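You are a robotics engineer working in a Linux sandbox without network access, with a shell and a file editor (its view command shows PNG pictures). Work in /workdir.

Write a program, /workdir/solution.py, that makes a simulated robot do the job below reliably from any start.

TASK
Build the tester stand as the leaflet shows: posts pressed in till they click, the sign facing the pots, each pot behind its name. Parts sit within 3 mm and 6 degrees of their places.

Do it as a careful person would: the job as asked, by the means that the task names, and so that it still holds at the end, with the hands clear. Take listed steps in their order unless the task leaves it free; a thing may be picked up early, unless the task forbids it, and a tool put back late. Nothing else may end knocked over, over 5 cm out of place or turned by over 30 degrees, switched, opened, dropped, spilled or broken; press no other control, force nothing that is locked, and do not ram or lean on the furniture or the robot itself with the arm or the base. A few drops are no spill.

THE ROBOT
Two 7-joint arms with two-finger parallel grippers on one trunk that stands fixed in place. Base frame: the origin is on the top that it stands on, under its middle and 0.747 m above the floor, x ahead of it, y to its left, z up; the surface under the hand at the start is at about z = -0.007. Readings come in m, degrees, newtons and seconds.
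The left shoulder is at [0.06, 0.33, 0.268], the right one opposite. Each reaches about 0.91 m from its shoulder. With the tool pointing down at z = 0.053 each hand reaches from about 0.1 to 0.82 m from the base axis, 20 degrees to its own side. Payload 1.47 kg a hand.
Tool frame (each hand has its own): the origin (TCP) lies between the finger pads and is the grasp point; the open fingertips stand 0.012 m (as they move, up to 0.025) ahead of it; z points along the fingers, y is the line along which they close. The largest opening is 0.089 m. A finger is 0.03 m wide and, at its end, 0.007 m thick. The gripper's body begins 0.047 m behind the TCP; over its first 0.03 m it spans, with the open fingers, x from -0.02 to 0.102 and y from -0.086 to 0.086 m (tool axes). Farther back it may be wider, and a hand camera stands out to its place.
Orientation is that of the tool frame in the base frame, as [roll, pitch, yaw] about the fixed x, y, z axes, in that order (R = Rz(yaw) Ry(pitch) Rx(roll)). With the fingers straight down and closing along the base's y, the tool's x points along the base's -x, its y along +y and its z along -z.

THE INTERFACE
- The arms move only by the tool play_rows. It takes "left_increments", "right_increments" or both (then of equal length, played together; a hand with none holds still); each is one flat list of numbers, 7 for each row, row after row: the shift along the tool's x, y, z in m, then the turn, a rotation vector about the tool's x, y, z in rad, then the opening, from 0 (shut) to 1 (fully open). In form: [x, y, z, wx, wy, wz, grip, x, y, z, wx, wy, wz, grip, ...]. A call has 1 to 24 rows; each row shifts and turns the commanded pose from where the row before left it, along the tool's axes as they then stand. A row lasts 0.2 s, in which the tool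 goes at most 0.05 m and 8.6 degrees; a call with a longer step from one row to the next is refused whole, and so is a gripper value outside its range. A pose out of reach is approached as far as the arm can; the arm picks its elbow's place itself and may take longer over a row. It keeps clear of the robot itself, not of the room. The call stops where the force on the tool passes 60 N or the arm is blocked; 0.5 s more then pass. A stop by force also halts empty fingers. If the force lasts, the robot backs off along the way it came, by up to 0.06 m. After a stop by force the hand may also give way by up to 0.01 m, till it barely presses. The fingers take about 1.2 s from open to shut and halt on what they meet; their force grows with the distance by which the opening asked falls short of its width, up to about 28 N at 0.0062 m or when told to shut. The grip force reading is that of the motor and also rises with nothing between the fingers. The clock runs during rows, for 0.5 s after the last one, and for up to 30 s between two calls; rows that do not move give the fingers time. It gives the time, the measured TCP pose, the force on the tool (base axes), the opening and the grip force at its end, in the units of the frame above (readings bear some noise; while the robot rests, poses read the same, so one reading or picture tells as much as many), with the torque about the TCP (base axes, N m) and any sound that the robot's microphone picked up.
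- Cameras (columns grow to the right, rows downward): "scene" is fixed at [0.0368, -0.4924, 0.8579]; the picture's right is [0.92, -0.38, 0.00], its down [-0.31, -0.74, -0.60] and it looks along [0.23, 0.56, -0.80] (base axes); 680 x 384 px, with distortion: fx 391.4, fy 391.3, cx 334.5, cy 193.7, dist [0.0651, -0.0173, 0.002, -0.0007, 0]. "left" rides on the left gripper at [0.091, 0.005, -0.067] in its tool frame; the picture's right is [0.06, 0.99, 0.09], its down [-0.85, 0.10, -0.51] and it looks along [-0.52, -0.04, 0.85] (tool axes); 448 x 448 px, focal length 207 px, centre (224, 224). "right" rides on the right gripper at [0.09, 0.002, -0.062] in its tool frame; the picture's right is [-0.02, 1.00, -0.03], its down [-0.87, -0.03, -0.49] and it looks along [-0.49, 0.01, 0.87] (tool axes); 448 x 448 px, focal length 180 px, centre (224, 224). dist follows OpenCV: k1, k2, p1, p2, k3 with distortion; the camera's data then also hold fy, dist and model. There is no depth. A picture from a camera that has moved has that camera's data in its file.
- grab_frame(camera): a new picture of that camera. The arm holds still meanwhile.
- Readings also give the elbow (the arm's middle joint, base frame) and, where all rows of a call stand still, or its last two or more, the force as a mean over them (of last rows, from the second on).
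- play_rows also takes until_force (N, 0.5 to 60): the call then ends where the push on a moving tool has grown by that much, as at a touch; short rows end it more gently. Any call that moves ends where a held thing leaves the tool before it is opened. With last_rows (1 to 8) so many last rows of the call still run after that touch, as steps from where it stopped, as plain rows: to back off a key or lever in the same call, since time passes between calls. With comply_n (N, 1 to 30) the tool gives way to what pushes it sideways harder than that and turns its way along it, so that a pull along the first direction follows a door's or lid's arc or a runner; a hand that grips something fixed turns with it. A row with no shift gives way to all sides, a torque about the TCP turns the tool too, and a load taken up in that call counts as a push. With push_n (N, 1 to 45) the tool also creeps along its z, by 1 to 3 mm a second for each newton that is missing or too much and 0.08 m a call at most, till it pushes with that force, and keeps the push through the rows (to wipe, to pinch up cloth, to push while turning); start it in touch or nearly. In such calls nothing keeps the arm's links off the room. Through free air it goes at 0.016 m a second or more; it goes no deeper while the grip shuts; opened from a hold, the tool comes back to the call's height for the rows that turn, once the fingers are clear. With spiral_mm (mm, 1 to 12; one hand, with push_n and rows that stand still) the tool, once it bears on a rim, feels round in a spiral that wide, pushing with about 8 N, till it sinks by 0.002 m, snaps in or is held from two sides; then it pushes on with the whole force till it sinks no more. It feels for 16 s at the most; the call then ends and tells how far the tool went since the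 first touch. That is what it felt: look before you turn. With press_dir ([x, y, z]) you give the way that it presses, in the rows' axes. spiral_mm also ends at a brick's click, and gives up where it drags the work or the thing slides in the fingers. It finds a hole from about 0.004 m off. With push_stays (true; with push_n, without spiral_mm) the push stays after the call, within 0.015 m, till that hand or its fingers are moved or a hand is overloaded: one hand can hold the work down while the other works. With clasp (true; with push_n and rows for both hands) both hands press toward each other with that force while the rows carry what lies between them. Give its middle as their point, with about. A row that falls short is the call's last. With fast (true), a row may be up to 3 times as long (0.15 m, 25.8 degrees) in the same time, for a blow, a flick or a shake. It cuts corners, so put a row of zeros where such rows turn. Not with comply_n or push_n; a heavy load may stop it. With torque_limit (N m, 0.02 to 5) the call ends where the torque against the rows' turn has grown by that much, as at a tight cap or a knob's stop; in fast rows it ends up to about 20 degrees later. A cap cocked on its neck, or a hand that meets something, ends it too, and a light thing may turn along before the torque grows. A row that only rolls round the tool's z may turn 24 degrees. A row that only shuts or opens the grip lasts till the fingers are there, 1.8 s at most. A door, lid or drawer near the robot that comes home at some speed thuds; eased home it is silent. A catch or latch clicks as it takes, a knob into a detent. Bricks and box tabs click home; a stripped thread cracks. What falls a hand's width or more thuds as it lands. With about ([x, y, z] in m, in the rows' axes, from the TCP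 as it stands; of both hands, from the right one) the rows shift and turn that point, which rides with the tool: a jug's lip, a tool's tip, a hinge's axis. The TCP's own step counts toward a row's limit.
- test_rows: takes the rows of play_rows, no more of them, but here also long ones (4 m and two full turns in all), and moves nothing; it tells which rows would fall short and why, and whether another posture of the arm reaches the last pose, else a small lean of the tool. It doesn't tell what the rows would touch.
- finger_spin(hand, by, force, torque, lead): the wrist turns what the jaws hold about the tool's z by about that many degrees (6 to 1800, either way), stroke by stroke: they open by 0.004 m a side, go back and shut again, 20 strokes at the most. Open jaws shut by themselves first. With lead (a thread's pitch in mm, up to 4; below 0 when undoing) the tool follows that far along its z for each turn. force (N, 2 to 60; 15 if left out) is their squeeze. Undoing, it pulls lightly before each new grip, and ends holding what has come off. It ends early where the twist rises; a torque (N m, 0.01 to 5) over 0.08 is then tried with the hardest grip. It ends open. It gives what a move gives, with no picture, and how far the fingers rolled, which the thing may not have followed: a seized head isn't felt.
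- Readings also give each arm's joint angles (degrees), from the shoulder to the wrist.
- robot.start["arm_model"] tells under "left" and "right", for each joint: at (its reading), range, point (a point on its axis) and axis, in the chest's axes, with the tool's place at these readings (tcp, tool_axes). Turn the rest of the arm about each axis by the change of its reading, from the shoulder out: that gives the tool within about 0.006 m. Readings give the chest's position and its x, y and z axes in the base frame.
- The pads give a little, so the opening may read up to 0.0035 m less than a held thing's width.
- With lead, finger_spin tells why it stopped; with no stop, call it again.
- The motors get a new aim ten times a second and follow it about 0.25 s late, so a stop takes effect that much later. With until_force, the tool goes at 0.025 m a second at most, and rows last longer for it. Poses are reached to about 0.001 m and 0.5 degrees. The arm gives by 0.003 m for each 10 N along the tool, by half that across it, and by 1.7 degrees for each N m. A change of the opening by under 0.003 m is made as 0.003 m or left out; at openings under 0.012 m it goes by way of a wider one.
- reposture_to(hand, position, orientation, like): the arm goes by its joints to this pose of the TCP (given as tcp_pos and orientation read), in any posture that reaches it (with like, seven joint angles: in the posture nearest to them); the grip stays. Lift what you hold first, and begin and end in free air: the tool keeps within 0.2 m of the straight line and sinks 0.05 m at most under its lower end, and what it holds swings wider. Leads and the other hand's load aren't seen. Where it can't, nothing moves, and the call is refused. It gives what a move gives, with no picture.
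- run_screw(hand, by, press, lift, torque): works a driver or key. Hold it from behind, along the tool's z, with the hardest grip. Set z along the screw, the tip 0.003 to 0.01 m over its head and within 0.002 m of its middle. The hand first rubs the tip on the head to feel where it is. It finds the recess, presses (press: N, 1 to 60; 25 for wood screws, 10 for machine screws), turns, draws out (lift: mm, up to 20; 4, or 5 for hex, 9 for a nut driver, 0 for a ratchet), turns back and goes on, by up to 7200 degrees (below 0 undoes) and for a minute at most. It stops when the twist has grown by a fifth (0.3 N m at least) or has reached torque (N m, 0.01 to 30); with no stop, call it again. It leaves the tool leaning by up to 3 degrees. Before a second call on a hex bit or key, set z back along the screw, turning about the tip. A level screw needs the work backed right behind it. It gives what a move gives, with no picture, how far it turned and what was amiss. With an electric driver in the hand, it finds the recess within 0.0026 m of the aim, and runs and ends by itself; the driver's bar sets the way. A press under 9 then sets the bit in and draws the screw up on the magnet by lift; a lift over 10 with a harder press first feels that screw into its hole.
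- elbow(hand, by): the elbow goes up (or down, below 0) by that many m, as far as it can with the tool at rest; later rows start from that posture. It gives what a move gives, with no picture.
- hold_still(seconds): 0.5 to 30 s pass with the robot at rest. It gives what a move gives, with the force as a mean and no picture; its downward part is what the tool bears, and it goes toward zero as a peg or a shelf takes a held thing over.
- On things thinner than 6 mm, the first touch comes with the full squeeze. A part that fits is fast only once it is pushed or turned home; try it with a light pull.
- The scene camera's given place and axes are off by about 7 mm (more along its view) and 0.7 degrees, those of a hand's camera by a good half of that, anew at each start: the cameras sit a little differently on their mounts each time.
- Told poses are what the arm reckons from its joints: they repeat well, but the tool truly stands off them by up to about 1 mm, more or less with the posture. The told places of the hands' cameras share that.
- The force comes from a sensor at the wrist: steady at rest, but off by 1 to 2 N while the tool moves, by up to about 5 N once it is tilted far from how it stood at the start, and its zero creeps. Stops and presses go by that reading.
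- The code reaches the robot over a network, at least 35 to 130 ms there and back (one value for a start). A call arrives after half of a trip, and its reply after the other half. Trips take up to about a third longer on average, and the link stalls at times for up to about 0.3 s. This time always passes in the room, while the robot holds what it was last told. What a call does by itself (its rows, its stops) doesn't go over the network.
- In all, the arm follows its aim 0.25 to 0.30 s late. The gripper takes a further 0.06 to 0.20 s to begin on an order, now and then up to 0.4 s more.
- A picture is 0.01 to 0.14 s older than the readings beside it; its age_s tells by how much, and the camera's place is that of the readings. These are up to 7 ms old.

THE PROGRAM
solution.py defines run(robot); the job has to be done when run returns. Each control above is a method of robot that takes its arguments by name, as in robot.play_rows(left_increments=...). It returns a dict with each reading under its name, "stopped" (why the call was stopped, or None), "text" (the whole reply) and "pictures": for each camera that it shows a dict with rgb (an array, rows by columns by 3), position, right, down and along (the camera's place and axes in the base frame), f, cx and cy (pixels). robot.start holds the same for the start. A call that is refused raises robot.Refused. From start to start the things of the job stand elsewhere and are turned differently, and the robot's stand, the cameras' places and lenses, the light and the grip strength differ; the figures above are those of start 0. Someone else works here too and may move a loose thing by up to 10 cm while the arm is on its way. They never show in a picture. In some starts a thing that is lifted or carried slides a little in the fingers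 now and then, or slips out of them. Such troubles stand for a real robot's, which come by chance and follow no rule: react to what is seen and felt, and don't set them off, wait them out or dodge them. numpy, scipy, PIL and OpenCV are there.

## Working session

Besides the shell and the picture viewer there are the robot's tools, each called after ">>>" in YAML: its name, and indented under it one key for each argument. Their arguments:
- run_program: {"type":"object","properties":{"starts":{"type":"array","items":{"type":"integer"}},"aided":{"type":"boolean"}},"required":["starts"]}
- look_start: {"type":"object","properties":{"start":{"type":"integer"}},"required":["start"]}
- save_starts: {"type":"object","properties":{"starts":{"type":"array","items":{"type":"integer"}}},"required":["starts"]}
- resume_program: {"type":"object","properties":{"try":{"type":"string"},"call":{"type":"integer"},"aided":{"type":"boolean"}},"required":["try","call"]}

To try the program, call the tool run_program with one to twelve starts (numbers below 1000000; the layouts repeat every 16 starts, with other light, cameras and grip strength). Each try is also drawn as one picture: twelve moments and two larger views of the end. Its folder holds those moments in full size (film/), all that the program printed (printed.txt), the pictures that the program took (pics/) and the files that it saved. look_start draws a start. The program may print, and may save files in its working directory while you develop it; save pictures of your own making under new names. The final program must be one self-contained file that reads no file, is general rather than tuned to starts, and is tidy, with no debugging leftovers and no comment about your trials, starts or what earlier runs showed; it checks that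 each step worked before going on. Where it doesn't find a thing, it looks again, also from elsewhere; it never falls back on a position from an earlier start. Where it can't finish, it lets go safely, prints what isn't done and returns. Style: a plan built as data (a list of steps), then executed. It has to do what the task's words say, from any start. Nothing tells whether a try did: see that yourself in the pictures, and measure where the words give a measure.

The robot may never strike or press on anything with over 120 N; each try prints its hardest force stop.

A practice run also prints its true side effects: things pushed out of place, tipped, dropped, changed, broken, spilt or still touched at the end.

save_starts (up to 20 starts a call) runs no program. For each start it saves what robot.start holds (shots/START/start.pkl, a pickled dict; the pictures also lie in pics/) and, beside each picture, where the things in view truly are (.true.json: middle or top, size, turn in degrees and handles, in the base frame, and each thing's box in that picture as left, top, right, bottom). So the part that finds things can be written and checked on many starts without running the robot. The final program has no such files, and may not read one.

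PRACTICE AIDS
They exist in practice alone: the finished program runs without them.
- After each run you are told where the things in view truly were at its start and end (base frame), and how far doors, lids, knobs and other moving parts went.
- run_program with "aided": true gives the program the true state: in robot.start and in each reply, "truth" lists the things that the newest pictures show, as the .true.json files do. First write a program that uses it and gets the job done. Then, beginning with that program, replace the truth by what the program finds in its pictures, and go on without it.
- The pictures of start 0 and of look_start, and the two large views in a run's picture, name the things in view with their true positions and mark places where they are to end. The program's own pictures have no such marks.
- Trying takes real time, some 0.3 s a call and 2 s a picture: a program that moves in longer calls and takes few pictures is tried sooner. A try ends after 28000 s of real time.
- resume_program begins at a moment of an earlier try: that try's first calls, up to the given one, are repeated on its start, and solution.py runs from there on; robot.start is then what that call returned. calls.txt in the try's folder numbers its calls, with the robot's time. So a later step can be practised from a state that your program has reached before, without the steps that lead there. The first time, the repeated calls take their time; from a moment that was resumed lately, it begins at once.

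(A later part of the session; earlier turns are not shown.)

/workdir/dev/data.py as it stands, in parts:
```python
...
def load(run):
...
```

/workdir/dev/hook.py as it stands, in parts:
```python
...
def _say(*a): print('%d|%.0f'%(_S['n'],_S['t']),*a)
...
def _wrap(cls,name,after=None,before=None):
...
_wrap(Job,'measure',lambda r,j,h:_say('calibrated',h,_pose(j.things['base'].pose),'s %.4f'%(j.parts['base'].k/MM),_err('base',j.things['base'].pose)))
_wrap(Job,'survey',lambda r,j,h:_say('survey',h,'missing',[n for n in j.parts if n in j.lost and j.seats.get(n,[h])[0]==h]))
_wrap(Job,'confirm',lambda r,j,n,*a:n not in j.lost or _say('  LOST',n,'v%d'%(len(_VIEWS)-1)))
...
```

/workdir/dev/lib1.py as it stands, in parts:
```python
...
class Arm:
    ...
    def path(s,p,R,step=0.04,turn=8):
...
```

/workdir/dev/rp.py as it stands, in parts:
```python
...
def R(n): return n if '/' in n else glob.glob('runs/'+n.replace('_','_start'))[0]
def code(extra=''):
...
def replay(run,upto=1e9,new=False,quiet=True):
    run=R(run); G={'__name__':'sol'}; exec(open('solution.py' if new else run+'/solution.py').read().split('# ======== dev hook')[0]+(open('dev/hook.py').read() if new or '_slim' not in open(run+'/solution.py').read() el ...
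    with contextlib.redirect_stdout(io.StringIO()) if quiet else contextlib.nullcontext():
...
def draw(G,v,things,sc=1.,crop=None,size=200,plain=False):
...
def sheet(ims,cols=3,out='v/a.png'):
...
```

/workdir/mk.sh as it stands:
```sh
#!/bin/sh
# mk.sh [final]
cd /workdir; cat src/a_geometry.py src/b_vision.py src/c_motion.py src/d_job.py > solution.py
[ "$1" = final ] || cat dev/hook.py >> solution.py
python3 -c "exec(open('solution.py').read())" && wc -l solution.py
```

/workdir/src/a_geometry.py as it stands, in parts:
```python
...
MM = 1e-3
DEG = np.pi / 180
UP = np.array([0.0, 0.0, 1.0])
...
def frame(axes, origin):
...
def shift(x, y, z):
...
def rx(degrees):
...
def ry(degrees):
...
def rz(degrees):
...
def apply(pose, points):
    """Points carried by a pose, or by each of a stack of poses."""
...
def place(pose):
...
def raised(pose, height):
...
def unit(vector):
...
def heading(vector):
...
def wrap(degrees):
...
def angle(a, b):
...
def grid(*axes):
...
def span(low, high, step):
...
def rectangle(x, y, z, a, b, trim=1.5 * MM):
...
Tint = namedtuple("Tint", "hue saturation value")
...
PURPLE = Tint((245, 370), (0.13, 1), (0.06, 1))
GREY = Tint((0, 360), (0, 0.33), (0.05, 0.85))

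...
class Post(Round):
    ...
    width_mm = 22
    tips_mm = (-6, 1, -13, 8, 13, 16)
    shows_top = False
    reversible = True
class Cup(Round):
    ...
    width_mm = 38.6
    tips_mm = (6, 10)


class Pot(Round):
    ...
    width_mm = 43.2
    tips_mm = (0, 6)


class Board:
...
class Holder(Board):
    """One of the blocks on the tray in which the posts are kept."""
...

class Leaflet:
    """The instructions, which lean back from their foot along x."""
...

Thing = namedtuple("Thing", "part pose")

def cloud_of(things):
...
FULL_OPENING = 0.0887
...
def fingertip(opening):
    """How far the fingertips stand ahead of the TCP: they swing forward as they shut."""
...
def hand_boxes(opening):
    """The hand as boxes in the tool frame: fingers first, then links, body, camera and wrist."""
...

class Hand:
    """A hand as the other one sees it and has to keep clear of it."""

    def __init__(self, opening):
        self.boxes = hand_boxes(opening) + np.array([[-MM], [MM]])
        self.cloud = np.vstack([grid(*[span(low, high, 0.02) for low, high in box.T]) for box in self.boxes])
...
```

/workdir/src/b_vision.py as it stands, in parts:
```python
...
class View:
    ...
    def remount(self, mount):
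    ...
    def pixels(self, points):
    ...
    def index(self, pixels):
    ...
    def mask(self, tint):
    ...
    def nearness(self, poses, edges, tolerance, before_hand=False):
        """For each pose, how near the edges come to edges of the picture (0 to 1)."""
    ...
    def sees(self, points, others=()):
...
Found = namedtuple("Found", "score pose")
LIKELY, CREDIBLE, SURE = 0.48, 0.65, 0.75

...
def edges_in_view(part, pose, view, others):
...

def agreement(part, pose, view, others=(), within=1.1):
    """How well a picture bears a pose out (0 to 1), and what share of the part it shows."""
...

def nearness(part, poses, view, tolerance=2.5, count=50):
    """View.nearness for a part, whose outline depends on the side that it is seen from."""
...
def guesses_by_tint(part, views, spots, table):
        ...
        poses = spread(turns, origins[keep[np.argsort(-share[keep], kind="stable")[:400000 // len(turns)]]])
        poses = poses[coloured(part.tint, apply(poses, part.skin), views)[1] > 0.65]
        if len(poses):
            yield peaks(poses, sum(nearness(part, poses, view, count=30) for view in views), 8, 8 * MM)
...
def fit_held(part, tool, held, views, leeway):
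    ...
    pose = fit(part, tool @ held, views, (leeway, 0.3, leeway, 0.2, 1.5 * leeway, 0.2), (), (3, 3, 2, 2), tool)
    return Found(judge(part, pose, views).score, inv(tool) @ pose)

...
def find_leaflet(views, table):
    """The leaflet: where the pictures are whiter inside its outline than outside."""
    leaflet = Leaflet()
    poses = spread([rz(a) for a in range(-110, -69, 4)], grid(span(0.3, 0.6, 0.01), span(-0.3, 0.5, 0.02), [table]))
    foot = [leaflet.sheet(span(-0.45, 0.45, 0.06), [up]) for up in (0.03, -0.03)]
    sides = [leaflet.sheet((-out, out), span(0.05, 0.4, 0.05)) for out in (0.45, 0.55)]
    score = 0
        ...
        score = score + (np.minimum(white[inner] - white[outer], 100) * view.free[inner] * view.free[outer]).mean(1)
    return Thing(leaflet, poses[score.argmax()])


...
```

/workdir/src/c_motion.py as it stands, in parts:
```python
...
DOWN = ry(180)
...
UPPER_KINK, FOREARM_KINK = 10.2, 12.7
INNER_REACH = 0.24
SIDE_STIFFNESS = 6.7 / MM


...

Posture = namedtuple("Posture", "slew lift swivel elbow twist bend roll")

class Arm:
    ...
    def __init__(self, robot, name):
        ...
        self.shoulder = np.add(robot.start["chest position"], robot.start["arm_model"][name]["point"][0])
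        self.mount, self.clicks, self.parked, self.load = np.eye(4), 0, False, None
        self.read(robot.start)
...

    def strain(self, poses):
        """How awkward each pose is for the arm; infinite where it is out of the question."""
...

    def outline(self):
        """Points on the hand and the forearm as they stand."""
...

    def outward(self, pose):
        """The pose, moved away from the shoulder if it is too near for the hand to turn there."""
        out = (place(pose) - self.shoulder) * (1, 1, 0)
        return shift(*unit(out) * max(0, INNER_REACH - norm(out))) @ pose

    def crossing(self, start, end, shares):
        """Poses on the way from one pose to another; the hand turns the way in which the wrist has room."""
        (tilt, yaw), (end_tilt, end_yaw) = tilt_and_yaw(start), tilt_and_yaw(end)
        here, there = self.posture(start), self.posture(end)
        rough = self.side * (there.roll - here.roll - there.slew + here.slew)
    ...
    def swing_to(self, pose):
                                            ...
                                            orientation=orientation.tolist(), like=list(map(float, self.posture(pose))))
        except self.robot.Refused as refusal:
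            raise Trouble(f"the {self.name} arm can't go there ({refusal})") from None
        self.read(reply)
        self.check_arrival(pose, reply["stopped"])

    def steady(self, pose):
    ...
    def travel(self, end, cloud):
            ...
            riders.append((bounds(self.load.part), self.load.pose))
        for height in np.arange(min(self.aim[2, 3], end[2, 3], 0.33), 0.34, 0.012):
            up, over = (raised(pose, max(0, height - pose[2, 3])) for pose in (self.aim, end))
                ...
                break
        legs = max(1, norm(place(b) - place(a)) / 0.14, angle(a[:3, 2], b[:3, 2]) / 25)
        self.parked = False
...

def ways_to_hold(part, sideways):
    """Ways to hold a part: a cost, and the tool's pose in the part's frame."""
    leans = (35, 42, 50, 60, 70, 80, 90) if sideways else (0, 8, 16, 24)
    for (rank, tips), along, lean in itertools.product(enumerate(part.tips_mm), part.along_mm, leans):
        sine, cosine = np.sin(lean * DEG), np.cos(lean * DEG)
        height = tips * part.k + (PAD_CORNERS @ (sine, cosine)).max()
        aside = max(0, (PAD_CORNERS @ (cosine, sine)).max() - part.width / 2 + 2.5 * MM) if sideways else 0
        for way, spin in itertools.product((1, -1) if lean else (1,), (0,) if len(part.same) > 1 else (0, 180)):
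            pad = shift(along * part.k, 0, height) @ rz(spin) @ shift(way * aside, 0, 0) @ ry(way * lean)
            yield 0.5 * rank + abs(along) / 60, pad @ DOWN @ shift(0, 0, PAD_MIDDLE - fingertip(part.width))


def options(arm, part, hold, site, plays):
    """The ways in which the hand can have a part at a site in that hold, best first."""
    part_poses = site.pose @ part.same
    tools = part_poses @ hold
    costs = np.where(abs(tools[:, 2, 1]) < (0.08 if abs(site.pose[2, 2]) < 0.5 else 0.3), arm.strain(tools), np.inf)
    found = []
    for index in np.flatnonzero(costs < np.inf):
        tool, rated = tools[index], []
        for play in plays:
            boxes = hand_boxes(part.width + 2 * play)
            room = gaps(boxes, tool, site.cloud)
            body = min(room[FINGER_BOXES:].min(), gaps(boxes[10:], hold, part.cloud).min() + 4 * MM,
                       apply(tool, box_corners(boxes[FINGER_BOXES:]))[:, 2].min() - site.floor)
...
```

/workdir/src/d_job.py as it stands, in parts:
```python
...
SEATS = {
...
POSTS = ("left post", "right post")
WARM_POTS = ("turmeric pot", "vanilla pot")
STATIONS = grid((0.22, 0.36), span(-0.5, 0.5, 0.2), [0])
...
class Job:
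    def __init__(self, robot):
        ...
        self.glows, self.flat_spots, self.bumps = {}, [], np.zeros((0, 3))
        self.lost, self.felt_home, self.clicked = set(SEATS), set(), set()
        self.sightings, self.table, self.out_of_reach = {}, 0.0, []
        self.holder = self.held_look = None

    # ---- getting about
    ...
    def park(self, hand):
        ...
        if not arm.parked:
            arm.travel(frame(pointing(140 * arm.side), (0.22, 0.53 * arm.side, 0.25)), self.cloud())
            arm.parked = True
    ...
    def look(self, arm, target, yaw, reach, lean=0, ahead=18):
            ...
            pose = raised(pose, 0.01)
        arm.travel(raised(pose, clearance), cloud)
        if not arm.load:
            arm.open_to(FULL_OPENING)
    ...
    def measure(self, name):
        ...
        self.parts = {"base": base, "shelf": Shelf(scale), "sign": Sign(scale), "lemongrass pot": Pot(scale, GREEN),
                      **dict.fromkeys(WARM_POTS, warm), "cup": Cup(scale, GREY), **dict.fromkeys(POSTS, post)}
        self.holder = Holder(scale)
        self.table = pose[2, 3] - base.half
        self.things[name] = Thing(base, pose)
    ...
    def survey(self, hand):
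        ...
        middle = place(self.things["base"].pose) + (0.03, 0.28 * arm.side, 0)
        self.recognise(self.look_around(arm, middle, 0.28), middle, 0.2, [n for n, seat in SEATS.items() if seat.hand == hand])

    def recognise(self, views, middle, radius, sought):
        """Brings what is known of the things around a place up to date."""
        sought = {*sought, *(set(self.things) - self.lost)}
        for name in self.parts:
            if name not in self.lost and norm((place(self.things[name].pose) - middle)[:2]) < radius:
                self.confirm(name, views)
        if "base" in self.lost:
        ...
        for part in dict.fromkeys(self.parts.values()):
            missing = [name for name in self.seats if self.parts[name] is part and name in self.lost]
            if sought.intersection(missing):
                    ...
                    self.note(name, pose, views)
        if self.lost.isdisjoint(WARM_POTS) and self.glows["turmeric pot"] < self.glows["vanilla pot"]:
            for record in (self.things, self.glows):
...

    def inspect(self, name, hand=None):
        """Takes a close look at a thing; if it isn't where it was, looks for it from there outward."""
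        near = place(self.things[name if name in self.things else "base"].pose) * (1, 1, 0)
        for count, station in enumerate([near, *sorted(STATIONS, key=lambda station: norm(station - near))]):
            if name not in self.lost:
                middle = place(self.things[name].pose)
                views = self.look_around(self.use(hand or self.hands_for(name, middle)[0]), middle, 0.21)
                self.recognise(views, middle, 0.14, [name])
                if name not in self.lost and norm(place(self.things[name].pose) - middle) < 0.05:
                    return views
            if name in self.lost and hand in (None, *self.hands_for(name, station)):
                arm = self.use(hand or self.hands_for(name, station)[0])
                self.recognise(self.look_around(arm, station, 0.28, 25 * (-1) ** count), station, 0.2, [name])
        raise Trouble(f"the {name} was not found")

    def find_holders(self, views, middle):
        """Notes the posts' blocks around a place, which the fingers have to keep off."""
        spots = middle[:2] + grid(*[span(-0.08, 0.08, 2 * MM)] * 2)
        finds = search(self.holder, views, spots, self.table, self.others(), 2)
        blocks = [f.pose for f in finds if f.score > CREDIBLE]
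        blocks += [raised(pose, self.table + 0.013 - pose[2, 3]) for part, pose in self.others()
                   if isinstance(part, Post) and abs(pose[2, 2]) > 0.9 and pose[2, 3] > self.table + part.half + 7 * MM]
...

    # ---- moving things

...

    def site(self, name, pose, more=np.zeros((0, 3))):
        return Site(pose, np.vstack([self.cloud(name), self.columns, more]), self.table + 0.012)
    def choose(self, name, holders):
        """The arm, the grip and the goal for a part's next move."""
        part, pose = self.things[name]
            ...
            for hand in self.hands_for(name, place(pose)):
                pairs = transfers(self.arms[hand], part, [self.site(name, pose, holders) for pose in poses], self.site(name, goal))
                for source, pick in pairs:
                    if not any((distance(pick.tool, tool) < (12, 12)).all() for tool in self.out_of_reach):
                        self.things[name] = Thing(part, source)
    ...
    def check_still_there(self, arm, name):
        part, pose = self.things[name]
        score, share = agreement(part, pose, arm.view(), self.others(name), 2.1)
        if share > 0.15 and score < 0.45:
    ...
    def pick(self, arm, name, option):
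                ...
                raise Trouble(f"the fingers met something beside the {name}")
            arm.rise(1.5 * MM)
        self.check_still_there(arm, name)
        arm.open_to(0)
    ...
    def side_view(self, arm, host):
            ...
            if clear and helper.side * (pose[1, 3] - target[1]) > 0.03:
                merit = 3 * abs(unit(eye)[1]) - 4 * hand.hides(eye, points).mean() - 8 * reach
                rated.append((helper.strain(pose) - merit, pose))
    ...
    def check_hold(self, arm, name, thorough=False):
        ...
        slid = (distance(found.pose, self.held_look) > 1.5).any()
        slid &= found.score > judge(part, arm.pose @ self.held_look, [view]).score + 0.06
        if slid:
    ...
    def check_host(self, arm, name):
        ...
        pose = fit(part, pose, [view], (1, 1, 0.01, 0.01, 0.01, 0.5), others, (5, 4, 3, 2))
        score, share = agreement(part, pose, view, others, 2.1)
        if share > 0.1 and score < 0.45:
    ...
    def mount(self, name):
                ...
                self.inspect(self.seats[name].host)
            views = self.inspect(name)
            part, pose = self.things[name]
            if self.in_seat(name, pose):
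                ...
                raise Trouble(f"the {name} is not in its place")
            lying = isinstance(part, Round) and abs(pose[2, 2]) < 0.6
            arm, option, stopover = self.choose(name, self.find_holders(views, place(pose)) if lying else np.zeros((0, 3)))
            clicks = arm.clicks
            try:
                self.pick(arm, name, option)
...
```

View /workdir/v/a.png

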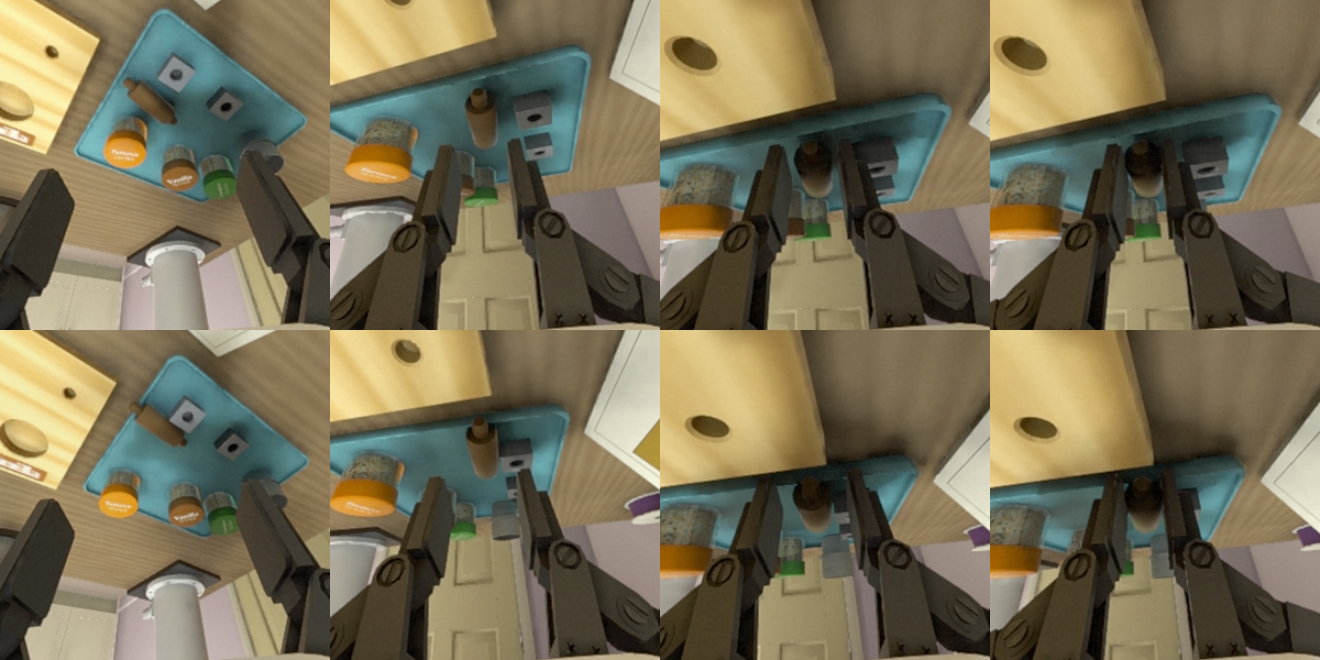

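```bash
cd /workdir && export OPENBLAS_NUM_THREADS=1 && python3 -c "
import sys; sys.path.insert(0,'dev')
from rp import *
G=replay('013_7'); V=G['_VIEWS']; job=G['_S']['job']; globals().update({k:v for k,v in G.items() if k[0]!='_'})
part=job.parts['right post']
t=[t for t in V[19][2] if t['name']=='post' and t['tilt']>30][0]; print(t)
c=np.array(t['centre'])
ims=[]
for a in (17,31,34,37):
    vs=[V[i][0] for i in range(a,a+3)]
    oth=[t for k,t in V[a+3][1].items() if k!='right post']
    spots=c[:2]+grid(*[span(-.05,.05,.003)]*2)
    f=search(part,vs,spots,job.table,oth)
    best=max((settle(part,frame(rz(y)@ry(b),c),vs,oth) for y in range(0,360,15) for b in (80,)),key=lambda f:f.score)
    print(a,[(round(x.score,2),(place(x.pose)-c)/MM) for x in f],'best',round(best.score,2),(place(best.pose)-c)/MM,angle(best.pose[:3,2],UP),[np.round(agreement(part,best.pose,v,oth),2).tolist() for v in vs])
    if a in(17,34): ims+=[draw(G,v,[(part,best.pose)],4,c,170) for v in vs]
sheet(ims,3)
"
```

```text
{'name': 'post', 'centre': [0.381, -0.17, 0.01], 'size': [0.021, 0.021, 0.069], 'yaw': -178.0, 'tilt': 95, 'foot_top_z': [-0.006, 0.026]}
17 [(0.59, array([-1.6,  0.6,  1.3]))] best 0.67 [-1.6  0.6  0.5] 83.68875970565256 [[0.61, 1.0], [0.66, 1.0], [0.73, 1.0]]
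31 [(0.73, array([-1.6, -1.6,  0. ]))] best 0.74 [-1.6 -1.3  0.2] 84.9475083987235 [[0.0, 0.0], [0.84, 1.0], [0.63, 0.93]]
34 [(0.65, array([-1.9, -0.3,  0.5]))] best 0.64 [ 0.7  0.4 -1.3] 77.39815514454777 [[0.58, 1.0], [0.69, 1.0], [0.0, 0.0]]
37 [] best 0.73 [-2.  -0.2  1.6] 84.16865657268696 [[0.0, 0.0], [0.78, 1.0], [0.57, 0.17]]
```

View /workdir/v/a.png

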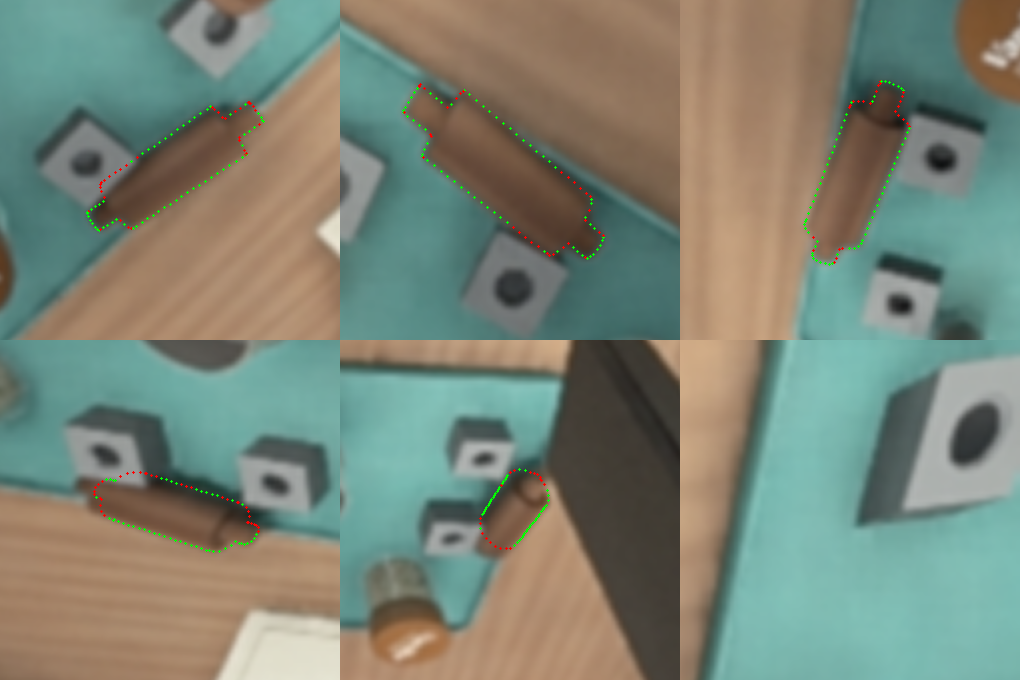

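```bash
cd /workdir && export OPENBLAS_NUM_THREADS=1 && cat > dev/ed.py <<'E'
def edit(name,*pairs):
    p='/workdir/'+({'a':'src/a_geometry.py','b':'src/b_vision.py','c':'src/c_motion.py','d':'src/d_job.py','h':'dev/hook.py'}[name]); s=open(p).read()
    for a,b in zip(pairs[::2],pairs[1::2]):
        if isinstance(a,tuple):
            assert s.count(a[0])==1,(s.count(a[0]),a[0]); i=s.index(a[0]); j=s.index(a[1],i+1) if a[1] else len(s); s=s[:i]+b+s[j:]
        else:
            assert s.count(a)==1,(s.count(a),a); s=s.replace(a,b)
    open(p,'w').write(s)
E
python3 - <<'E'
import sys; sys.path.insert(0,'dev')
from ed import edit
edit('a','''GREY = Tint(''','''TEAL = Tint((155, 215), (0.22, 1), (0.08, 1))
GREY = Tint(''',
('class Leaflet:','Thing = namedtuple'),'''class Obstacle:
    """Points to keep off."""

    def __init__(self, cloud):
        self.cloud = cloud

    def hides(self, eye, points):
        return np.zeros(len(points), bool)


def leaflet_points(across, up):
    """Points on the leaflet, which leans back from its foot along x; in shares of its width and height."""
    return apply(rx(-35), grid(across, [0], up) * (0.43, 0, 0.35))


''',''' * MM



class Hand''',''' * MM


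class Hand''')
edit('b',('def agreement(','def nearness(part'),'''def agreement(part, pose, view, others=(), within=1.1, by_colour=True):
    """How well a picture bears a pose out (0 to 1), and what share of the part it shows.

    Colour is no guide close to the fingers, where the glossy parts are seen at a slant.
    """
    edges, share = edges_in_view(part, pose, view, others)
    if len(edges) < 10:
        return 0.0, 0.0
    match = view.match(pose, edges, 2)
    score = np.mean(match.weight * (abs(match.offset) < within))
    if by_colour:
        at = view.index(view.pixels(apply(pose, part.skin)))
        open_skin = view.free[at] & view.sees(apply(pose, part.skin), others)
        score *= min(1, (view.mask(part.tint)[at][open_skin].sum() + 0.5) / (open_skin.sum() + 0.5) / 0.7)
    return float(score), share


def judge(part, pose, views, others=(), by_colour=True):
    """The agreement over several pictures; a part that few of them show counts less."""
    scores, shares = np.array([agreement(part, pose, view, others, by_colour=by_colour) for view in views]).T
    return Found(float(scores @ shares / max(shares.sum(), 0.6 * min(len(views), 2))), pose)


''',
'''        poses = poses[coloured(part.tint, apply(poses, part.skin), views)[1] > 0.65]
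''','''        poses = np.vstack([some[coloured(part.tint, apply(some, part.skin), views)[1] > 0.65]
                           for some in np.array_split(poses, 20)])
''',
'judge(part, pose, views).score, inv(tool)','judge(part, pose, views, by_colour=False).score, inv(tool)',
'''    leaflet = Leaflet()
''','',
'foot = [leaflet.sheet(','foot = [leaflet_points(','sides = [leaflet.sheet(','sides = [leaflet_points(',
'''    return Thing(leaflet, poses[score.argmax()])
''','''    return Thing(Obstacle(leaflet_points(span(-0.6, 0.6, 0.04), span(0, 1, 0.04))), poses[score.argmax()])


def find_rim(views, middle, level):
    """The rim of the small parts' tray: the outline of what all pictures show in its colour."""
    spots = grid(*[span(-0.2, 0.2, 2 * MM)] * 2, [level]) + (*middle[:2], 0)
    shown, share = coloured(TEAL, spots[:, None], views)
    inside = cv2.morphologyEx(((shown > 1) & (share > 0.9)).astype(np.uint8).reshape(201, 201),
                              cv2.MORPH_OPEN, np.ones((3, 3))).ravel() > 0
    if inside.sum() < 1000:
        return Thing(Obstacle(np.zeros((0, 3))), np.eye(4))
    (x, y), (a, b), turn = cv2.minAreaRect((spots[inside, :2] / MM).astype(np.float32))
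    rim = np.vstack([rectangle(0, 0, 0, (a / 2 - inset) * MM, (b / 2 - inset) * MM) for inset in (0, 3)])
    return Thing(Obstacle(rim[:, :3]), shift(x * MM, y * MM, level) @ rz(turn))
''')
edit('c','''INNER_REACH = 0.24
''','''INNER_REACH = 0.24
CEILING = 0.29
''',
'''        self.mount, self.clicks,''','''        self.neighbour = self.shoulder * (1, -1, 1) + grid((0, 0.03, 0.06), [0], (0, -0.06))
        self.mount, self.clicks,''',
('    def strain(self','    def outline(self'),'''    def crowding(self, poses):
        """By how much the hand comes too near the other arm's shoulder at each pose."""
        points = ((self.neighbour - place(poses)[..., None, :]) @ poses[..., :3, :3])[..., None, :]
        out = np.maximum(np.maximum(HAND_BODY[:, 0] - points, points - HAND_BODY[:, 1]), 0)
        return np.maximum(0.075 - norm(out, axis=-1).min((-1, -2)), 0)

    def strain(self, poses):
        """How awkward each pose is for the arm; infinite where it is out of the question."""
        slew, _, _, elbow, twist, bend, roll = self.posture(poses)
        tilt = np.arccos(np.clip(-poses[..., 2, 2], -1, 1)) / DEG
        strain = (tilt / 50) ** 2 + tilt / 40 + abs(roll) / 600 + np.maximum(abs(roll) - 140, 0) / 20
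        strain += np.maximum(30 - bend, 0) / 10 + np.maximum(elbow - 176, 0) / 3 + self.crowding(poses) / 0.01
        possible = (tilt < 96) & (abs(slew) < 110) & (45 < elbow) & (elbow < 188) & (abs(twist) < 135)
        possible &= poses[..., 2, 3] - TOOL_LENGTH * (1 + poses[..., 2, 2]) < CEILING + MM
        return np.where(possible & (bend > 12) & (abs(roll) < 168), strain, np.inf)

''',
('    def outward(self','    def crossing(self'),'''    def outward(self, pose):
        """The pose, moved away from a shoulder if it is too near for the hand to turn there."""
        out = (place(pose) - self.shoulder) * (1, 1, 0)
        pose = shift(*unit(out) * max(0, INNER_REACH - norm(out))) @ pose
        while self.crowding(pose) > 0:
            pose = shift(0.007, 0.007 * self.side, 0) @ pose
        return pose

''',
'''        except self.robot.Refused as refusal:
            raise Trouble(f"the {self.name} arm can't go there ({refusal})") from None
        self.read(reply)
        self.check_arrival(pose, reply["stopped"])
''','''        except self.robot.Refused:
            self.move(*self.crossing(self.aim, pose, (0.25, 0.5, 0.75)), pose, pace=30)
        else:
            self.read(reply)
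            self.check_arrival(pose, reply["stopped"])
''',
('        for height in np.arange(min(self.aim','        legs = max(1'),'''        best = -np.inf
        for height in span(min(self.aim[2, 3], end[2, 3], CEILING), CEILING, 0.012):
            ends = [raised(pose, max(0, height - pose[2, 3])) for pose in (self.aim, end)]
            arch = [ends[0], *self.crossing(*map(self.outward, ends), span(0, 1, 0.04)), ends[1]]
            room = min(gaps(boxes, pose @ seat, cloud).min() for pose in arch for boxes, seat in riders)
            if room > best:
                best, (up, a, *_, b, over) = room, arch
            if room > 0.02:
                break
''',
'''Posture = namedtuple(''','''HAND_BODY = hand_boxes(FULL_OPENING)[10:]
Posture = namedtuple(''',
('def ways_to_hold(','def options('),'''def ways_to_hold(part, sideways):
    """Ways to hold a part: a cost, and the tool's pose in the part's frame.

    A hold for a round part on its side puts the pads' lowest corner past the part's axis, at so
    many mm along it.
    """
    pads = []
    if sideways:
        for (along, cost), lean, (floor, more) in itertools.product(
                part.corners_mm, (35, 42, 50, 58, 65, 72, 80, 90), ((2.5 * MM, 0), (7.5 * MM, 1.2))):
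            across, down = (PAD_CORNERS @ ry(lean)[::2, ::2].T * (1, -1)).T
            low = across.argmax()
            pads.append((cost + more, 0, across[low] - part.width / 2 + floor, along * part.k - down[low], lean))
    else:
        for (rank, tips), along, lean in itertools.product(enumerate(part.tips_mm), part.along_mm, (0, 8, 16, 24)):
            height = tips * part.k + (PAD_CORNERS @ (np.sin(lean * DEG), np.cos(lean * DEG))).max()
            pads.append((0.5 * rank + abs(along) / 60, along * part.k, 0, height, lean))
    for cost, along, aside, height, lean in pads:
        for way, spin in itertools.product((1, -1) if lean else (1,), (0,) if len(part.same) > 1 else (0, 180)):
            pad = shift(along, 0, height) @ rz(spin) @ shift(way * max(0, aside), 0, 0) @ ry(way * lean)
            yield cost, pad @ DOWN @ shift(0, 0, PAD_MIDDLE - fingertip(part.width))


''',
'''        tool, rated = tools[index], []
        for play in plays:
''','''        tool, rated = tools[index], []
        if gaps(hand_boxes(part.width)[:2], tool, site.cloud).min() < -MM:
            continue
        for play in plays:
''')
edit('a','''    tips_mm = (-6, 1, -13, 8, 13, 16)
''','''    tips_mm = (-6, 1, -13, 8, 13)
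    corners_mm = ((19, 0), (13, 0), (6, 0), (-2, 0.3), (-10, 0.6), (-17, 1.2), (24, 1.5), (30, 3))
''','''    tips_mm = (6, 10)
''','''    tips_mm = (6, 10)
    corners_mm = ((18, 0), (12, 0.5))
''','''    tips_mm = (0, 6)
''','''    tips_mm = (0, 6)
    corners_mm = ((14, 0), (8, 0), (19, 0.5))
''')
E
python3 -c "
import sys; sys.path.insert(0,'dev')
from rp import *
globals().update(code())
p=Post(1,GREY)
for c,h in list(ways_to_hold(p,True))[:32:4]:
    t=fingertip(p.width); P=apply(h,np.array([(x*MM,0,t-z*MM) for x,z in ((11,0),(-11,0),(16,3.5),(-16,3.5))]))/MM
    print(c,round(angle(h[:3,2],-UP)),place(h)/MM,P[:,[0,2]].ravel())
"
```

```text
0 35 [16.6  0.  27. ] [-6.4 13.3 11.6  0.6 -8.5 19.  17.7  0.6]
0 42 [17.4  0.  23.9] [-7.1 13.1  9.2 -1.7 -8.5 19.  15.3 -2.4]
0 50 [17.8  0.  20.2] [-8.  12.9  6.2 -3.9 -8.5 19.  12.1 -5.5]
0 58 [18.1  0.  22.6] [-8.5 19.   3.2  0.3 -8.2 25.1  8.8 -2. ]
0 65 [18.3  0.  19.4] [-8.5 19.   0.8 -0.9 -7.4 25.   6.1 -4. ]
0 72 [18.2  0.  16.1] [-8.5 19.  -1.7 -1.9 -6.7 24.8  3.2 -5.6]
0 80 [17.5  0.  12.4] [-8.5 19.  -4.7 -2.7 -5.9 24.5 -0.4 -7. ]
0 90 [16.  0.  8.] [-8.5 19.  -8.5 -3.  -5.  24.  -5.  -8. ]
```

```bash
cd /workdir && export OPENBLAS_NUM_THREADS=1 && python3 - <<'E'
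import sys; sys.path.insert(0,'dev')
from ed import edit
edit('d',
'''WARM_POTS = (''','''HOLDERS = ("first holder", "second holder")
WARM_POTS = (''',
'''set(SEATS), set(), set()''','''{*SEATS, *HOLDERS}, set(), set()''',
'''        self.holder = self.held_look = None
''','''        self.hints, self.held_look = {}, None
''',
'''frame(pointing(140 * arm.side), (0.22, 0.53 * arm.side, 0.25))''','''frame(pointing(180), arm.shoulder + (0, 0.37 * arm.side, -0.03))''',
'''        arm.travel(raised(pose, clearance), cloud)
''','''        try:
            arm.travel(arm.outward(raised(pose, clearance)), cloud)
        except Trouble as trouble:
            print(f"{trouble}; looking from there")
''',
'''                      **dict.fromkeys(WARM_POTS, warm), "cup": Cup(scale, GREY), **dict.fromkeys(POSTS, post)}
        self.holder = Holder(scale)
''','''                      **dict.fromkeys(WARM_POTS, warm), "cup": Cup(scale, GREY),
                      **dict.fromkeys(HOLDERS, Holder(scale)), **dict.fromkeys(POSTS, post)}
''',
('        sought = {*sought','        for name in self.parts:\n            if name not'),'''        sought = {*sought, *(set(self.things) - self.lost)}
        if not sought.isdisjoint(POSTS) and not self.clicked.issuperset(POSTS):
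            sought.update(HOLDERS)
''',
'''        self.recognise(self.look_around(arm, middle, 0.28), middle, 0.2, [n for n, seat in SEATS.items() if seat.hand == hand])
''','''        views = self.look_around(arm, middle, 0.28)
        self.recognise(views, middle, 0.2, [name for name, seat in SEATS.items() if seat.hand == hand])
        self.things[f"{hand} rim"] = find_rim(views, middle, self.table + 0.0115)
''',
('            missing = [name for name in self.seats','        if self.lost.isdisjoint(WARM'),'''            missing = [name for name in self.parts if self.parts[name] is part and name in self.lost]
            if sought.intersection(missing):
                found = search(part, views, spots, self.table, self.others(), len(missing))[:len(missing)]
                found.sort(key=lambda f: (f.score < bar, -abs(f.pose[2, 2])))
                for name, (score, pose) in zip(missing, found):
                    if score >= bar:
                        self.note(name, pose, views)
                    else:
                        self.hints[name] = place(pose)
''',
'def recognise(self, views, middle, radius, sought):','def recognise(self, views, middle, radius, sought, bar=CREDIBLE):',
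('    def inspect(self','    # ---- moving things'),'''    def inspect(self, name, hand=None):
        """Takes a close look at a thing; if it isn't where it was, looks for it from there outward."""
        near = place(self.things[name if name in self.things else "base"].pose) * (1, 1, 0)
        stations, tried = [near, *sorted(STATIONS, key=lambda station: norm(station - near))], []
        for count in range(2 * len(stations)):
            middle = self.hints.pop(name, None) if name in self.lost else place(self.things[name].pose)
            if middle is not None and (name not in self.lost or all(norm(middle - spot) > 0.02 for spot in tried)):
                bar = FAIR if name in self.lost else CREDIBLE
                views = self.look_around(self.use(hand or self.hands_for(name, middle)[0]), middle, 0.21)
                self.recognise(views, middle, 0.14, [name], bar)
                tried.append(middle)
                if name not in self.lost and norm(place(self.things[name].pose) - middle) < 0.05:
                    return views
            elif stations:
                station = stations.pop(0)
                if hand in (None, *self.hands_for(name, station)):
                    arm = self.use(hand or self.hands_for(name, station)[0])
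                    self.recognise(self.look_around(arm, station, 0.28, 25 * (-1) ** count), station, 0.2, [name])
        raise Trouble(f"the {name} was not found")

''',
('    def site(self','        """The arm, the grip'),'''    def site(self, name, pose):
        return Site(pose, np.vstack([self.cloud(name), self.columns]), self.table + 0.012)

    def choose(self, name):
''',
'''                pairs = transfers(self.arms[hand], part, [self.site(name, pose, holders) for pose in poses], self.site(name, goal))
                for source, pick in pairs:
''','''                sources = [self.site(name, pose) for pose in poses]
                for source, pick in transfers(self.arms[hand], part, sources, self.site(name, goal)):
''',
'arm.view(), self.others(name), 2.1)','arm.view(), self.others(name), 2.1, by_colour=False)',
'agreement(part, pose, view, others, 2.1)','agreement(part, pose, view, others, 2.1, by_colour=False)',
'self.held_look, [view]).score + 0.06','self.held_look, [view], by_colour=False).score + 0.06',
'merit = 3 * abs(unit(eye)[1]) - 4 * hand.hides(eye, points).mean() - 8 * reach','merit = 6 * abs(unit(eye)[1]) - 3 * hand.hides(eye, points).mean() - 8 * reach',
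'            views = self.inspect(name)\n','            self.inspect(name)\n',
('            lying = isinstance(part, Round) and abs','            clicks = arm.clicks\n            try'),'''            arm, option, stopover = self.choose(name)
''',
'''            arm.rise(1.5 * MM)
''','''            arm.rise(MM)
''')
edit('b','LIKELY, CREDIBLE, SURE = 0.48, 0.65, 0.75','LIKELY, FAIR, CREDIBLE, SURE = 0.48, 0.58, 0.65, 0.75')
edit('d','''                found.sort(key=lambda f: (f.score < bar, -abs(f.pose[2, 2])))
''','''                found.sort(key=lambda f: (f.score < CREDIBLE, -abs(f.pose[2, 2])))
''','if score >= bar:','if score > (FAIR if norm(place(pose) - middle) < 0.02 else CREDIBLE):',', sought, bar=CREDIBLE)',', sought)',
'''                bar = FAIR if name in self.lost else CREDIBLE
''','','[name], bar)','[name])')
E
./mk.sh; sed -i "s/j.seats.get(n,\[h\])\[0\]==h/j.seats.get(n,['right'])[0]==h/" dev/hook.py; ./mk.sh; python3 -c "
import sys; sys.path.insert(0,'dev')
from rp import *
ims=[]
for run in ('013_7','013_0','013_2'):
    G=replay(run,72); V=G['_VIEWS']; old=G['_S']['job']
    N=code(); globals().update(N)
    vs=[V[i][0] for i in (17,18,19)]
    for v in vs: v.__class__=View
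    job=Job.__new__(Job); job.__dict__.update(old.__dict__); job.things={}; job.lost={*SEATS,*HOLDERS}; job.hints={}
    job.measure('base'); middle=place(job.things['base'].pose)+(0.03,-.28,0)
    job.recognise(vs,middle,.2,[n for n,s in SEATS.items() if s.hand=='right'])
    print(job.lost,{n:round(judge(*t,vs,job.others(n)).score,2) for n,t in job.things.items() if n in job.parts})
    rim=find_rim(vs,middle,job.table+.0115)
    for v in vs[:2]:
        im=draw(N,v,job.things,2)
        for p in v.pixels(cloud_of([rim])): cv2.circle(im,tuple(int(q) for q in p*2+1),0,(255,0,255),-1)
        c=np.clip((v.pixels(place(rim.pose))*2).astype(int),210,896-210); ims.append(im[c[1]-210:c[1]+210,c[0]-210:c[0]+210])
sheet(ims,3)
"
```

```text
1705 solution.py
1705 solution.py
{'shelf', 'sign'} {'base': 0.49, 'lemongrass pot': 0.84, 'turmeric pot': 0.88, 'vanilla pot': 0.9, 'cup': 0.72, 'first holder': 0.92, 'second holder': 0.94, 'left post': 0.79, 'right post': 0.68}
{'second holder', 'shelf', 'sign'} {'base': 0.88, 'lemongrass pot': 0.89, 'turmeric pot': 0.92, 'vanilla pot': 0.83, 'cup': 0.8, 'first holder': 0.84, 'left post': 0.87, 'right post': 0.82}
{'first holder', 'second holder', 'shelf', 'sign'} {'base': 0.94, 'lemongrass pot': 0.84, 'turmeric pot': 0.89, 'vanilla pot': 0.88, 'cup': 0.85, 'left post': 0.84, 'right post': 0.85}
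```

View /workdir/v/a.png

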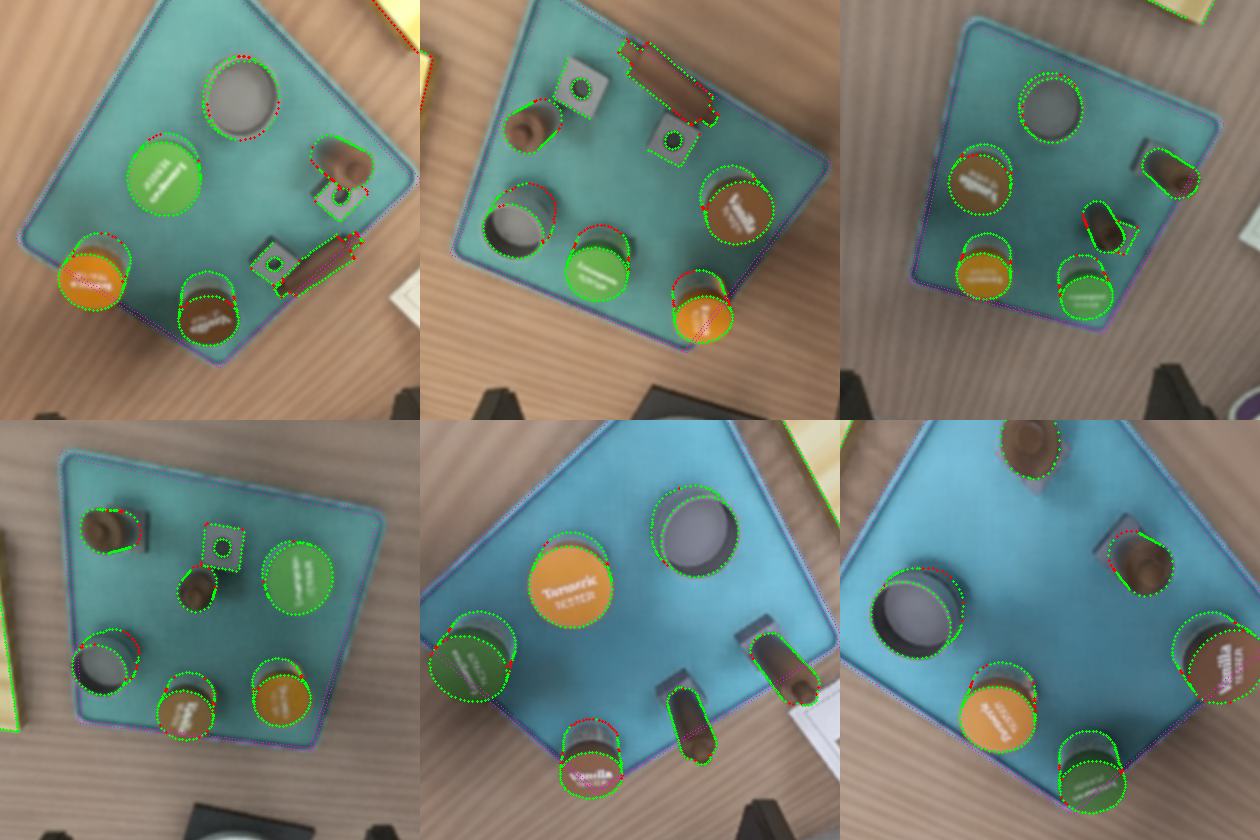

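```bash
cd /workdir && export OPENBLAS_NUM_THREADS=1 && python3 -c "
import sys; sys.path.insert(0,'dev')
from rp import *
globals().update(code())
for run in ('013_7','013_0'):
    st,log=pickle.load(open(R(run)+'/log.pkl','rb'))
    last=st; M={}; out=[]
    def tool(r,h): return frame(Rotation.from_euler('xyz',r[h+'_orientation'],degrees=True).as_matrix(),r[h+'_tcp_pos'])
    def cam(p): return frame(Rotation.from_matrix(np.c_[p['right'],p['down'],p['along']]).as_matrix(),p['position'])
    for h in ('left','right'): M[h]=inv(tool(st,h))@cam(st['pictures'][h])
    for k,kw,rep in log:
        if isinstance(rep,str): continue
        if k=='grab_frame':
            h=kw['camera']; p=rep['pictures'][h]; out.append((lk=='reposture_to',*distance(tool(last,h)@M[h],cam(p)),p.get('age_s')))
        elif 'left_tcp_pos' in rep: last,lk=rep,k
    out=np.array(out,float); print(np.round(out[14:24].T,2).tolist()); print([k for k in p if k!='rgb'],out.max(0))
G=replay('013_7'); V=G['_VIEWS']; job=G['_S']['job']
for i in range(17,46):
    v=V[i][0]; b=V[14][1]['base']
    if edges_in_view(*b,v,())[1]>.15: print(i,np.round(agreement(*b,v),2).tolist(),np.round(job.arms['right'].posture(v.tool).roll),end='; ')
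"
```

```text
[[1.0, 1.0, 1.0, 1.0, 1.0, 1.0, 1.0, 1.0, 1.0, 0.0], [0.19, 0.42, 0.44, 0.3, 0.19, 0.29, 0.32, 0.24, 0.32, 0.39], [0.11, 0.21, 0.17, 0.1, 0.23, 0.11, 0.14, 0.17, 0.08, 0.17], [0.03, 0.02, 0.02, 0.02, 0.02, 0.04, 0.03, 0.03, 0.02, 0.04]]
['position', 'right', 'down', 'along', 'f', 'cx', 'cy', 'age_s'] [1.  0.6 0.2 0. ]
[[1.0, 1.0, 1.0, 1.0, 1.0, 1.0, 1.0, 1.0, 1.0, 0.0], [0.37, 0.15, 0.23, 0.7, 0.3, 0.36, 0.5, 0.57, 0.23, 0.45], [0.06, 0.08, 0.06, 0.37, 0.15, 0.08, 0.13, 0.08, 0.07, 0.09], [0.1, 0.1, 0.11, 0.11, 0.09, 0.09, 0.11, 0.09, 0.1, 0.09]]
['position', 'right', 'down', 'along', 'f', 'cx', 'cy', 'age_s'] [1.  0.9 0.4 0.1]
17 [0.39, 0.19] -97.0; 18 [0.43, 0.52] -1.0; 19 [0.54, 1.0] 98.0; 20 [0.79, 0.98] 100.0; 21 [0.75, 0.59] -1.0; 22 [0.91, 0.23] -99.0; 23 [0.67, 0.43] -3.0; 24 [0.79, 0.29] -3.0; 25 [0.81, 0.29] -3.0; 26 [0.47, 0.67] -3.0; 27 [0.45, 0.67] -3.0; 28 [0.6, 1.0] -100.0; 29 [0.54, 1.0] -0.0; 30 [0.31, 1.0] 100.0; 31 [0.68, 1.0] 124.0; 32 [0.55, 1.0] 24.0; 33 [0.8, 1.0] -74.0; 34 [0.9, 1.0] -123.0; 35 [0.64, 1.0] -25.0; 36 [0.53, 1.0] 74.0; 37 [0.53, 1.0] 124.0; 38 [0.58, 1.0] 24.0; 39 [0.5, 1.0] -74.0; 40 [0.8, 0.95] -123.0; 41 [0.55, 0.5] -25.0; 42 [0.54, 0.96] 73.0; 43 [0.53, 0.9] 124.0; 44 [0.66, 0.97] 24.0; 45 [0.57, 0.4] -74.0; 
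```

```bash
cd /workdir && export OPENBLAS_NUM_THREADS=1 && ls shots | wc -l; grep -l dist shots/*/pics/*left.json shots/*/pics/*right.json runs/*/pics/000_left.json runs/*/pics/000_right.json 2>/dev/null | wc -l; python3 -c "
import sys; sys.path.insert(0,'dev')
from rp import *
G=replay('013_7'); V=G['_VIEWS']; job=G['_S']['job']; globals().update({k:v for k,v in G.items() if k[0]!='_'})
for h,s in job.sightings.items():
    c=solve_mount(s); print(h,len(s),'misfit %.2f scale %.4f f %.0f'%(c.misfit,c.scale,s[0][0].focal),place(c.pose)/MM,step_between(np.eye(4),c.mount)/np.repeat([MM,DEG],3))
b=V[14][1]['base']
for i in list(range(0,7))+list(range(17,23))+list(range(28,40)):
    v=V[i][0]; v.remount(job.arms['right'].mount); T=fit(*b,[v],(8,8,8,.01,.01,3),reaches=(5,4,3,2,2))
    print(i,np.round(agreement(b.part,T,v),2).tolist(),'roll',np.round(job.arms['right'].posture(v.tool).roll),(place(T)-place(b.pose))/MM,'%.2f'%wrap(heading(T[:3,0])-heading(b.pose[:3,0])),place(v.tool)/MM)
"
```

```text
36
0
right 7 misfit 0.25 scale 0.9554 f 197 [272.4  85.    2. ] [ 5.3  3.8 -1.   0.3 -0.7  0.2]
left 7 misfit 0.11 scale 0.9588 f 181 [273.1  85.1   1.4] [ 1.   2.6 -5.3  0.5 -0.1 -0.3]
0 [0.98, 1.0] roll -105.0 [-1.2 -0.1  0.3] 0.18 [252.9  74.5 248.1]
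1 [1.0, 1.0] roll -107.0 [-0.5 -0.4  0.6] 0.13 [297.1 132.7 144.7]
2 [1.0, 1.0] roll -113.0 [-0.5  0.   0.3] 0.10 [297.5  33.  143.9]
3 [0.99, 1.0] roll -66.0 [-1.   0.1  0.5] 0.17 [274.2  -3.1 149. ]
4 [0.99, 1.0] roll -21.0 [-0.9  0.1  0.6] 0.15 [273.8  90.6 137.5]
5 [0.95, 1.0] roll 63.0 [-1.5 -0.6  0.6] 0.05 [272.9  80.7 229.5]
6 [0.99, 1.0] roll 67.0 [-0.6 -0.4  0.7] 0.08 [238.5  80.8 125.5]
17 [1.0, 0.19] roll -97.0 [-0.4  1.3  0.1] 0.08 [ 298.7 -184.5  196.2]
18 [0.96, 0.51] roll -1.0 [-0.6  0.3  2.3] 0.13 [ 313.8 -192.9  196.3]
19 [0.85, 1.0] roll 98.0 [-0.5 -0.9  3. ] 0.04 [ 303.2 -206.6  196. ]
20 [0.87, 0.98] roll 100.0 [-0.4 -0.2  1.5] -0.07 [ 331.7 -112.6  153.6]
21 [0.97, 0.59] roll -1.0 [0.1 0.2 1.9] 0.15 [ 337.7 -107.3  153.4]
22 [0.99, 0.23] roll -99.0 [-0.3  0.6  0.6] 0.10 [ 331.2 -101.8  153. ]
28 [0.93, 1.0] roll -100.0 [-1.1 -0.3  0.7] 0.29 [319.8 176.2 155.9]
29 [0.92, 1.0] roll -0.0 [-0.9  0.2  2. ] 0.21 [327.4 174.2 155. ]
30 [0.89, 1.0] roll 100.0 [-1.4 -0.2  1.1] 0.29 [324.3 166.5 155. ]
31 [0.93, 1.0] roll 124.0 [-1.3 -0.2  0.9] 0.25 [273.5  72.9 194.3]
32 [0.95, 1.0] roll 24.0 [-1.5 -0.6  1. ] 0.23 [282.5  88.9 194.7]
33 [0.95, 1.0] roll -74.0 [-1.1 -0.3  0.6] 0.32 [266.2  94.  194.1]
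34 [0.94, 1.0] roll -123.0 [-0.9 -0.4 -0.2] 0.30 [209.8 101.3 194.4]
35 [0.93, 1.0] roll -25.0 [-1.4 -0.8  0.7] 0.32 [222.6 111.2 194.5]
36 [0.94, 1.0] roll 74.0 [-1.5 -0.4  0.6] 0.26 [230.5  95.3 194.2]
37 [0.93, 1.0] roll 124.0 [-1.3 -0.1  1.3] 0.27 [361.1  88.1 194.1]
38 [0.86, 1.0] roll 24.0 [-1.1 -0.2  1.7] 0.22 [371.2 101.8 194.3]
39 [0.95, 1.0] roll -74.0 [-1.3 -0.   1.1] 0.30 [355.9 109.8 194.7]
```

```bash
cd /workdir && export OPENBLAS_NUM_THREADS=1 && python3 - <<'E'
import sys; sys.path.insert(0,'dev')
from ed import edit
edit('d',
('        sought = {*sought','        if "base" in self.lost'),'''        known = [name for name in self.parts if name not in self.lost]
        for name in known:
            if norm((place(self.things[name].pose) - middle)[:2]) < radius:
                self.confirm(name, views, name in sought)
        sought = {*sought, *known}
        if not self.clicked.issuperset(POSTS):
            sought.update(HOLDERS)
''',
'def confirm(self, name, views):','def confirm(self, name, views, closely):',
'''            if found.score > LIKELY:
                self.note(name, found.pose, views)
            else:
                self.lost.add(name)
''','''            if found.score < LIKELY:
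                self.lost.add(name)
            elif closely or name in WARM_POTS or distance(found.pose, pose)[0] > 3:
                self.note(name, found.pose, views)
''')
edit('h',"_wrap(Job,'pick',lambda r,j,arm,n,*a:_say(' picked open %.1f/%.1f'%(arm.opening/MM,j.parts[n].width/MM)))",
"_wrap(Job,'pick',lambda r,j,arm,n,*a:_S.update(v0=len(_VIEWS)-1) or _say(' picked v%d open %.1f/%.1f'%(len(_VIEWS)-1,arm.opening/MM,j.parts[n].width/MM)))",
"arm.load.pose,arm.pose))\n","arm.load.pose,arm.pose,_S['v0']))\n",
"; print(' '*2000)","; print('\\n'.join(['.'*150]*1+[' '*200]*12+['.']))")
E
./mk.sh
```

```text
1706 solution.py
```

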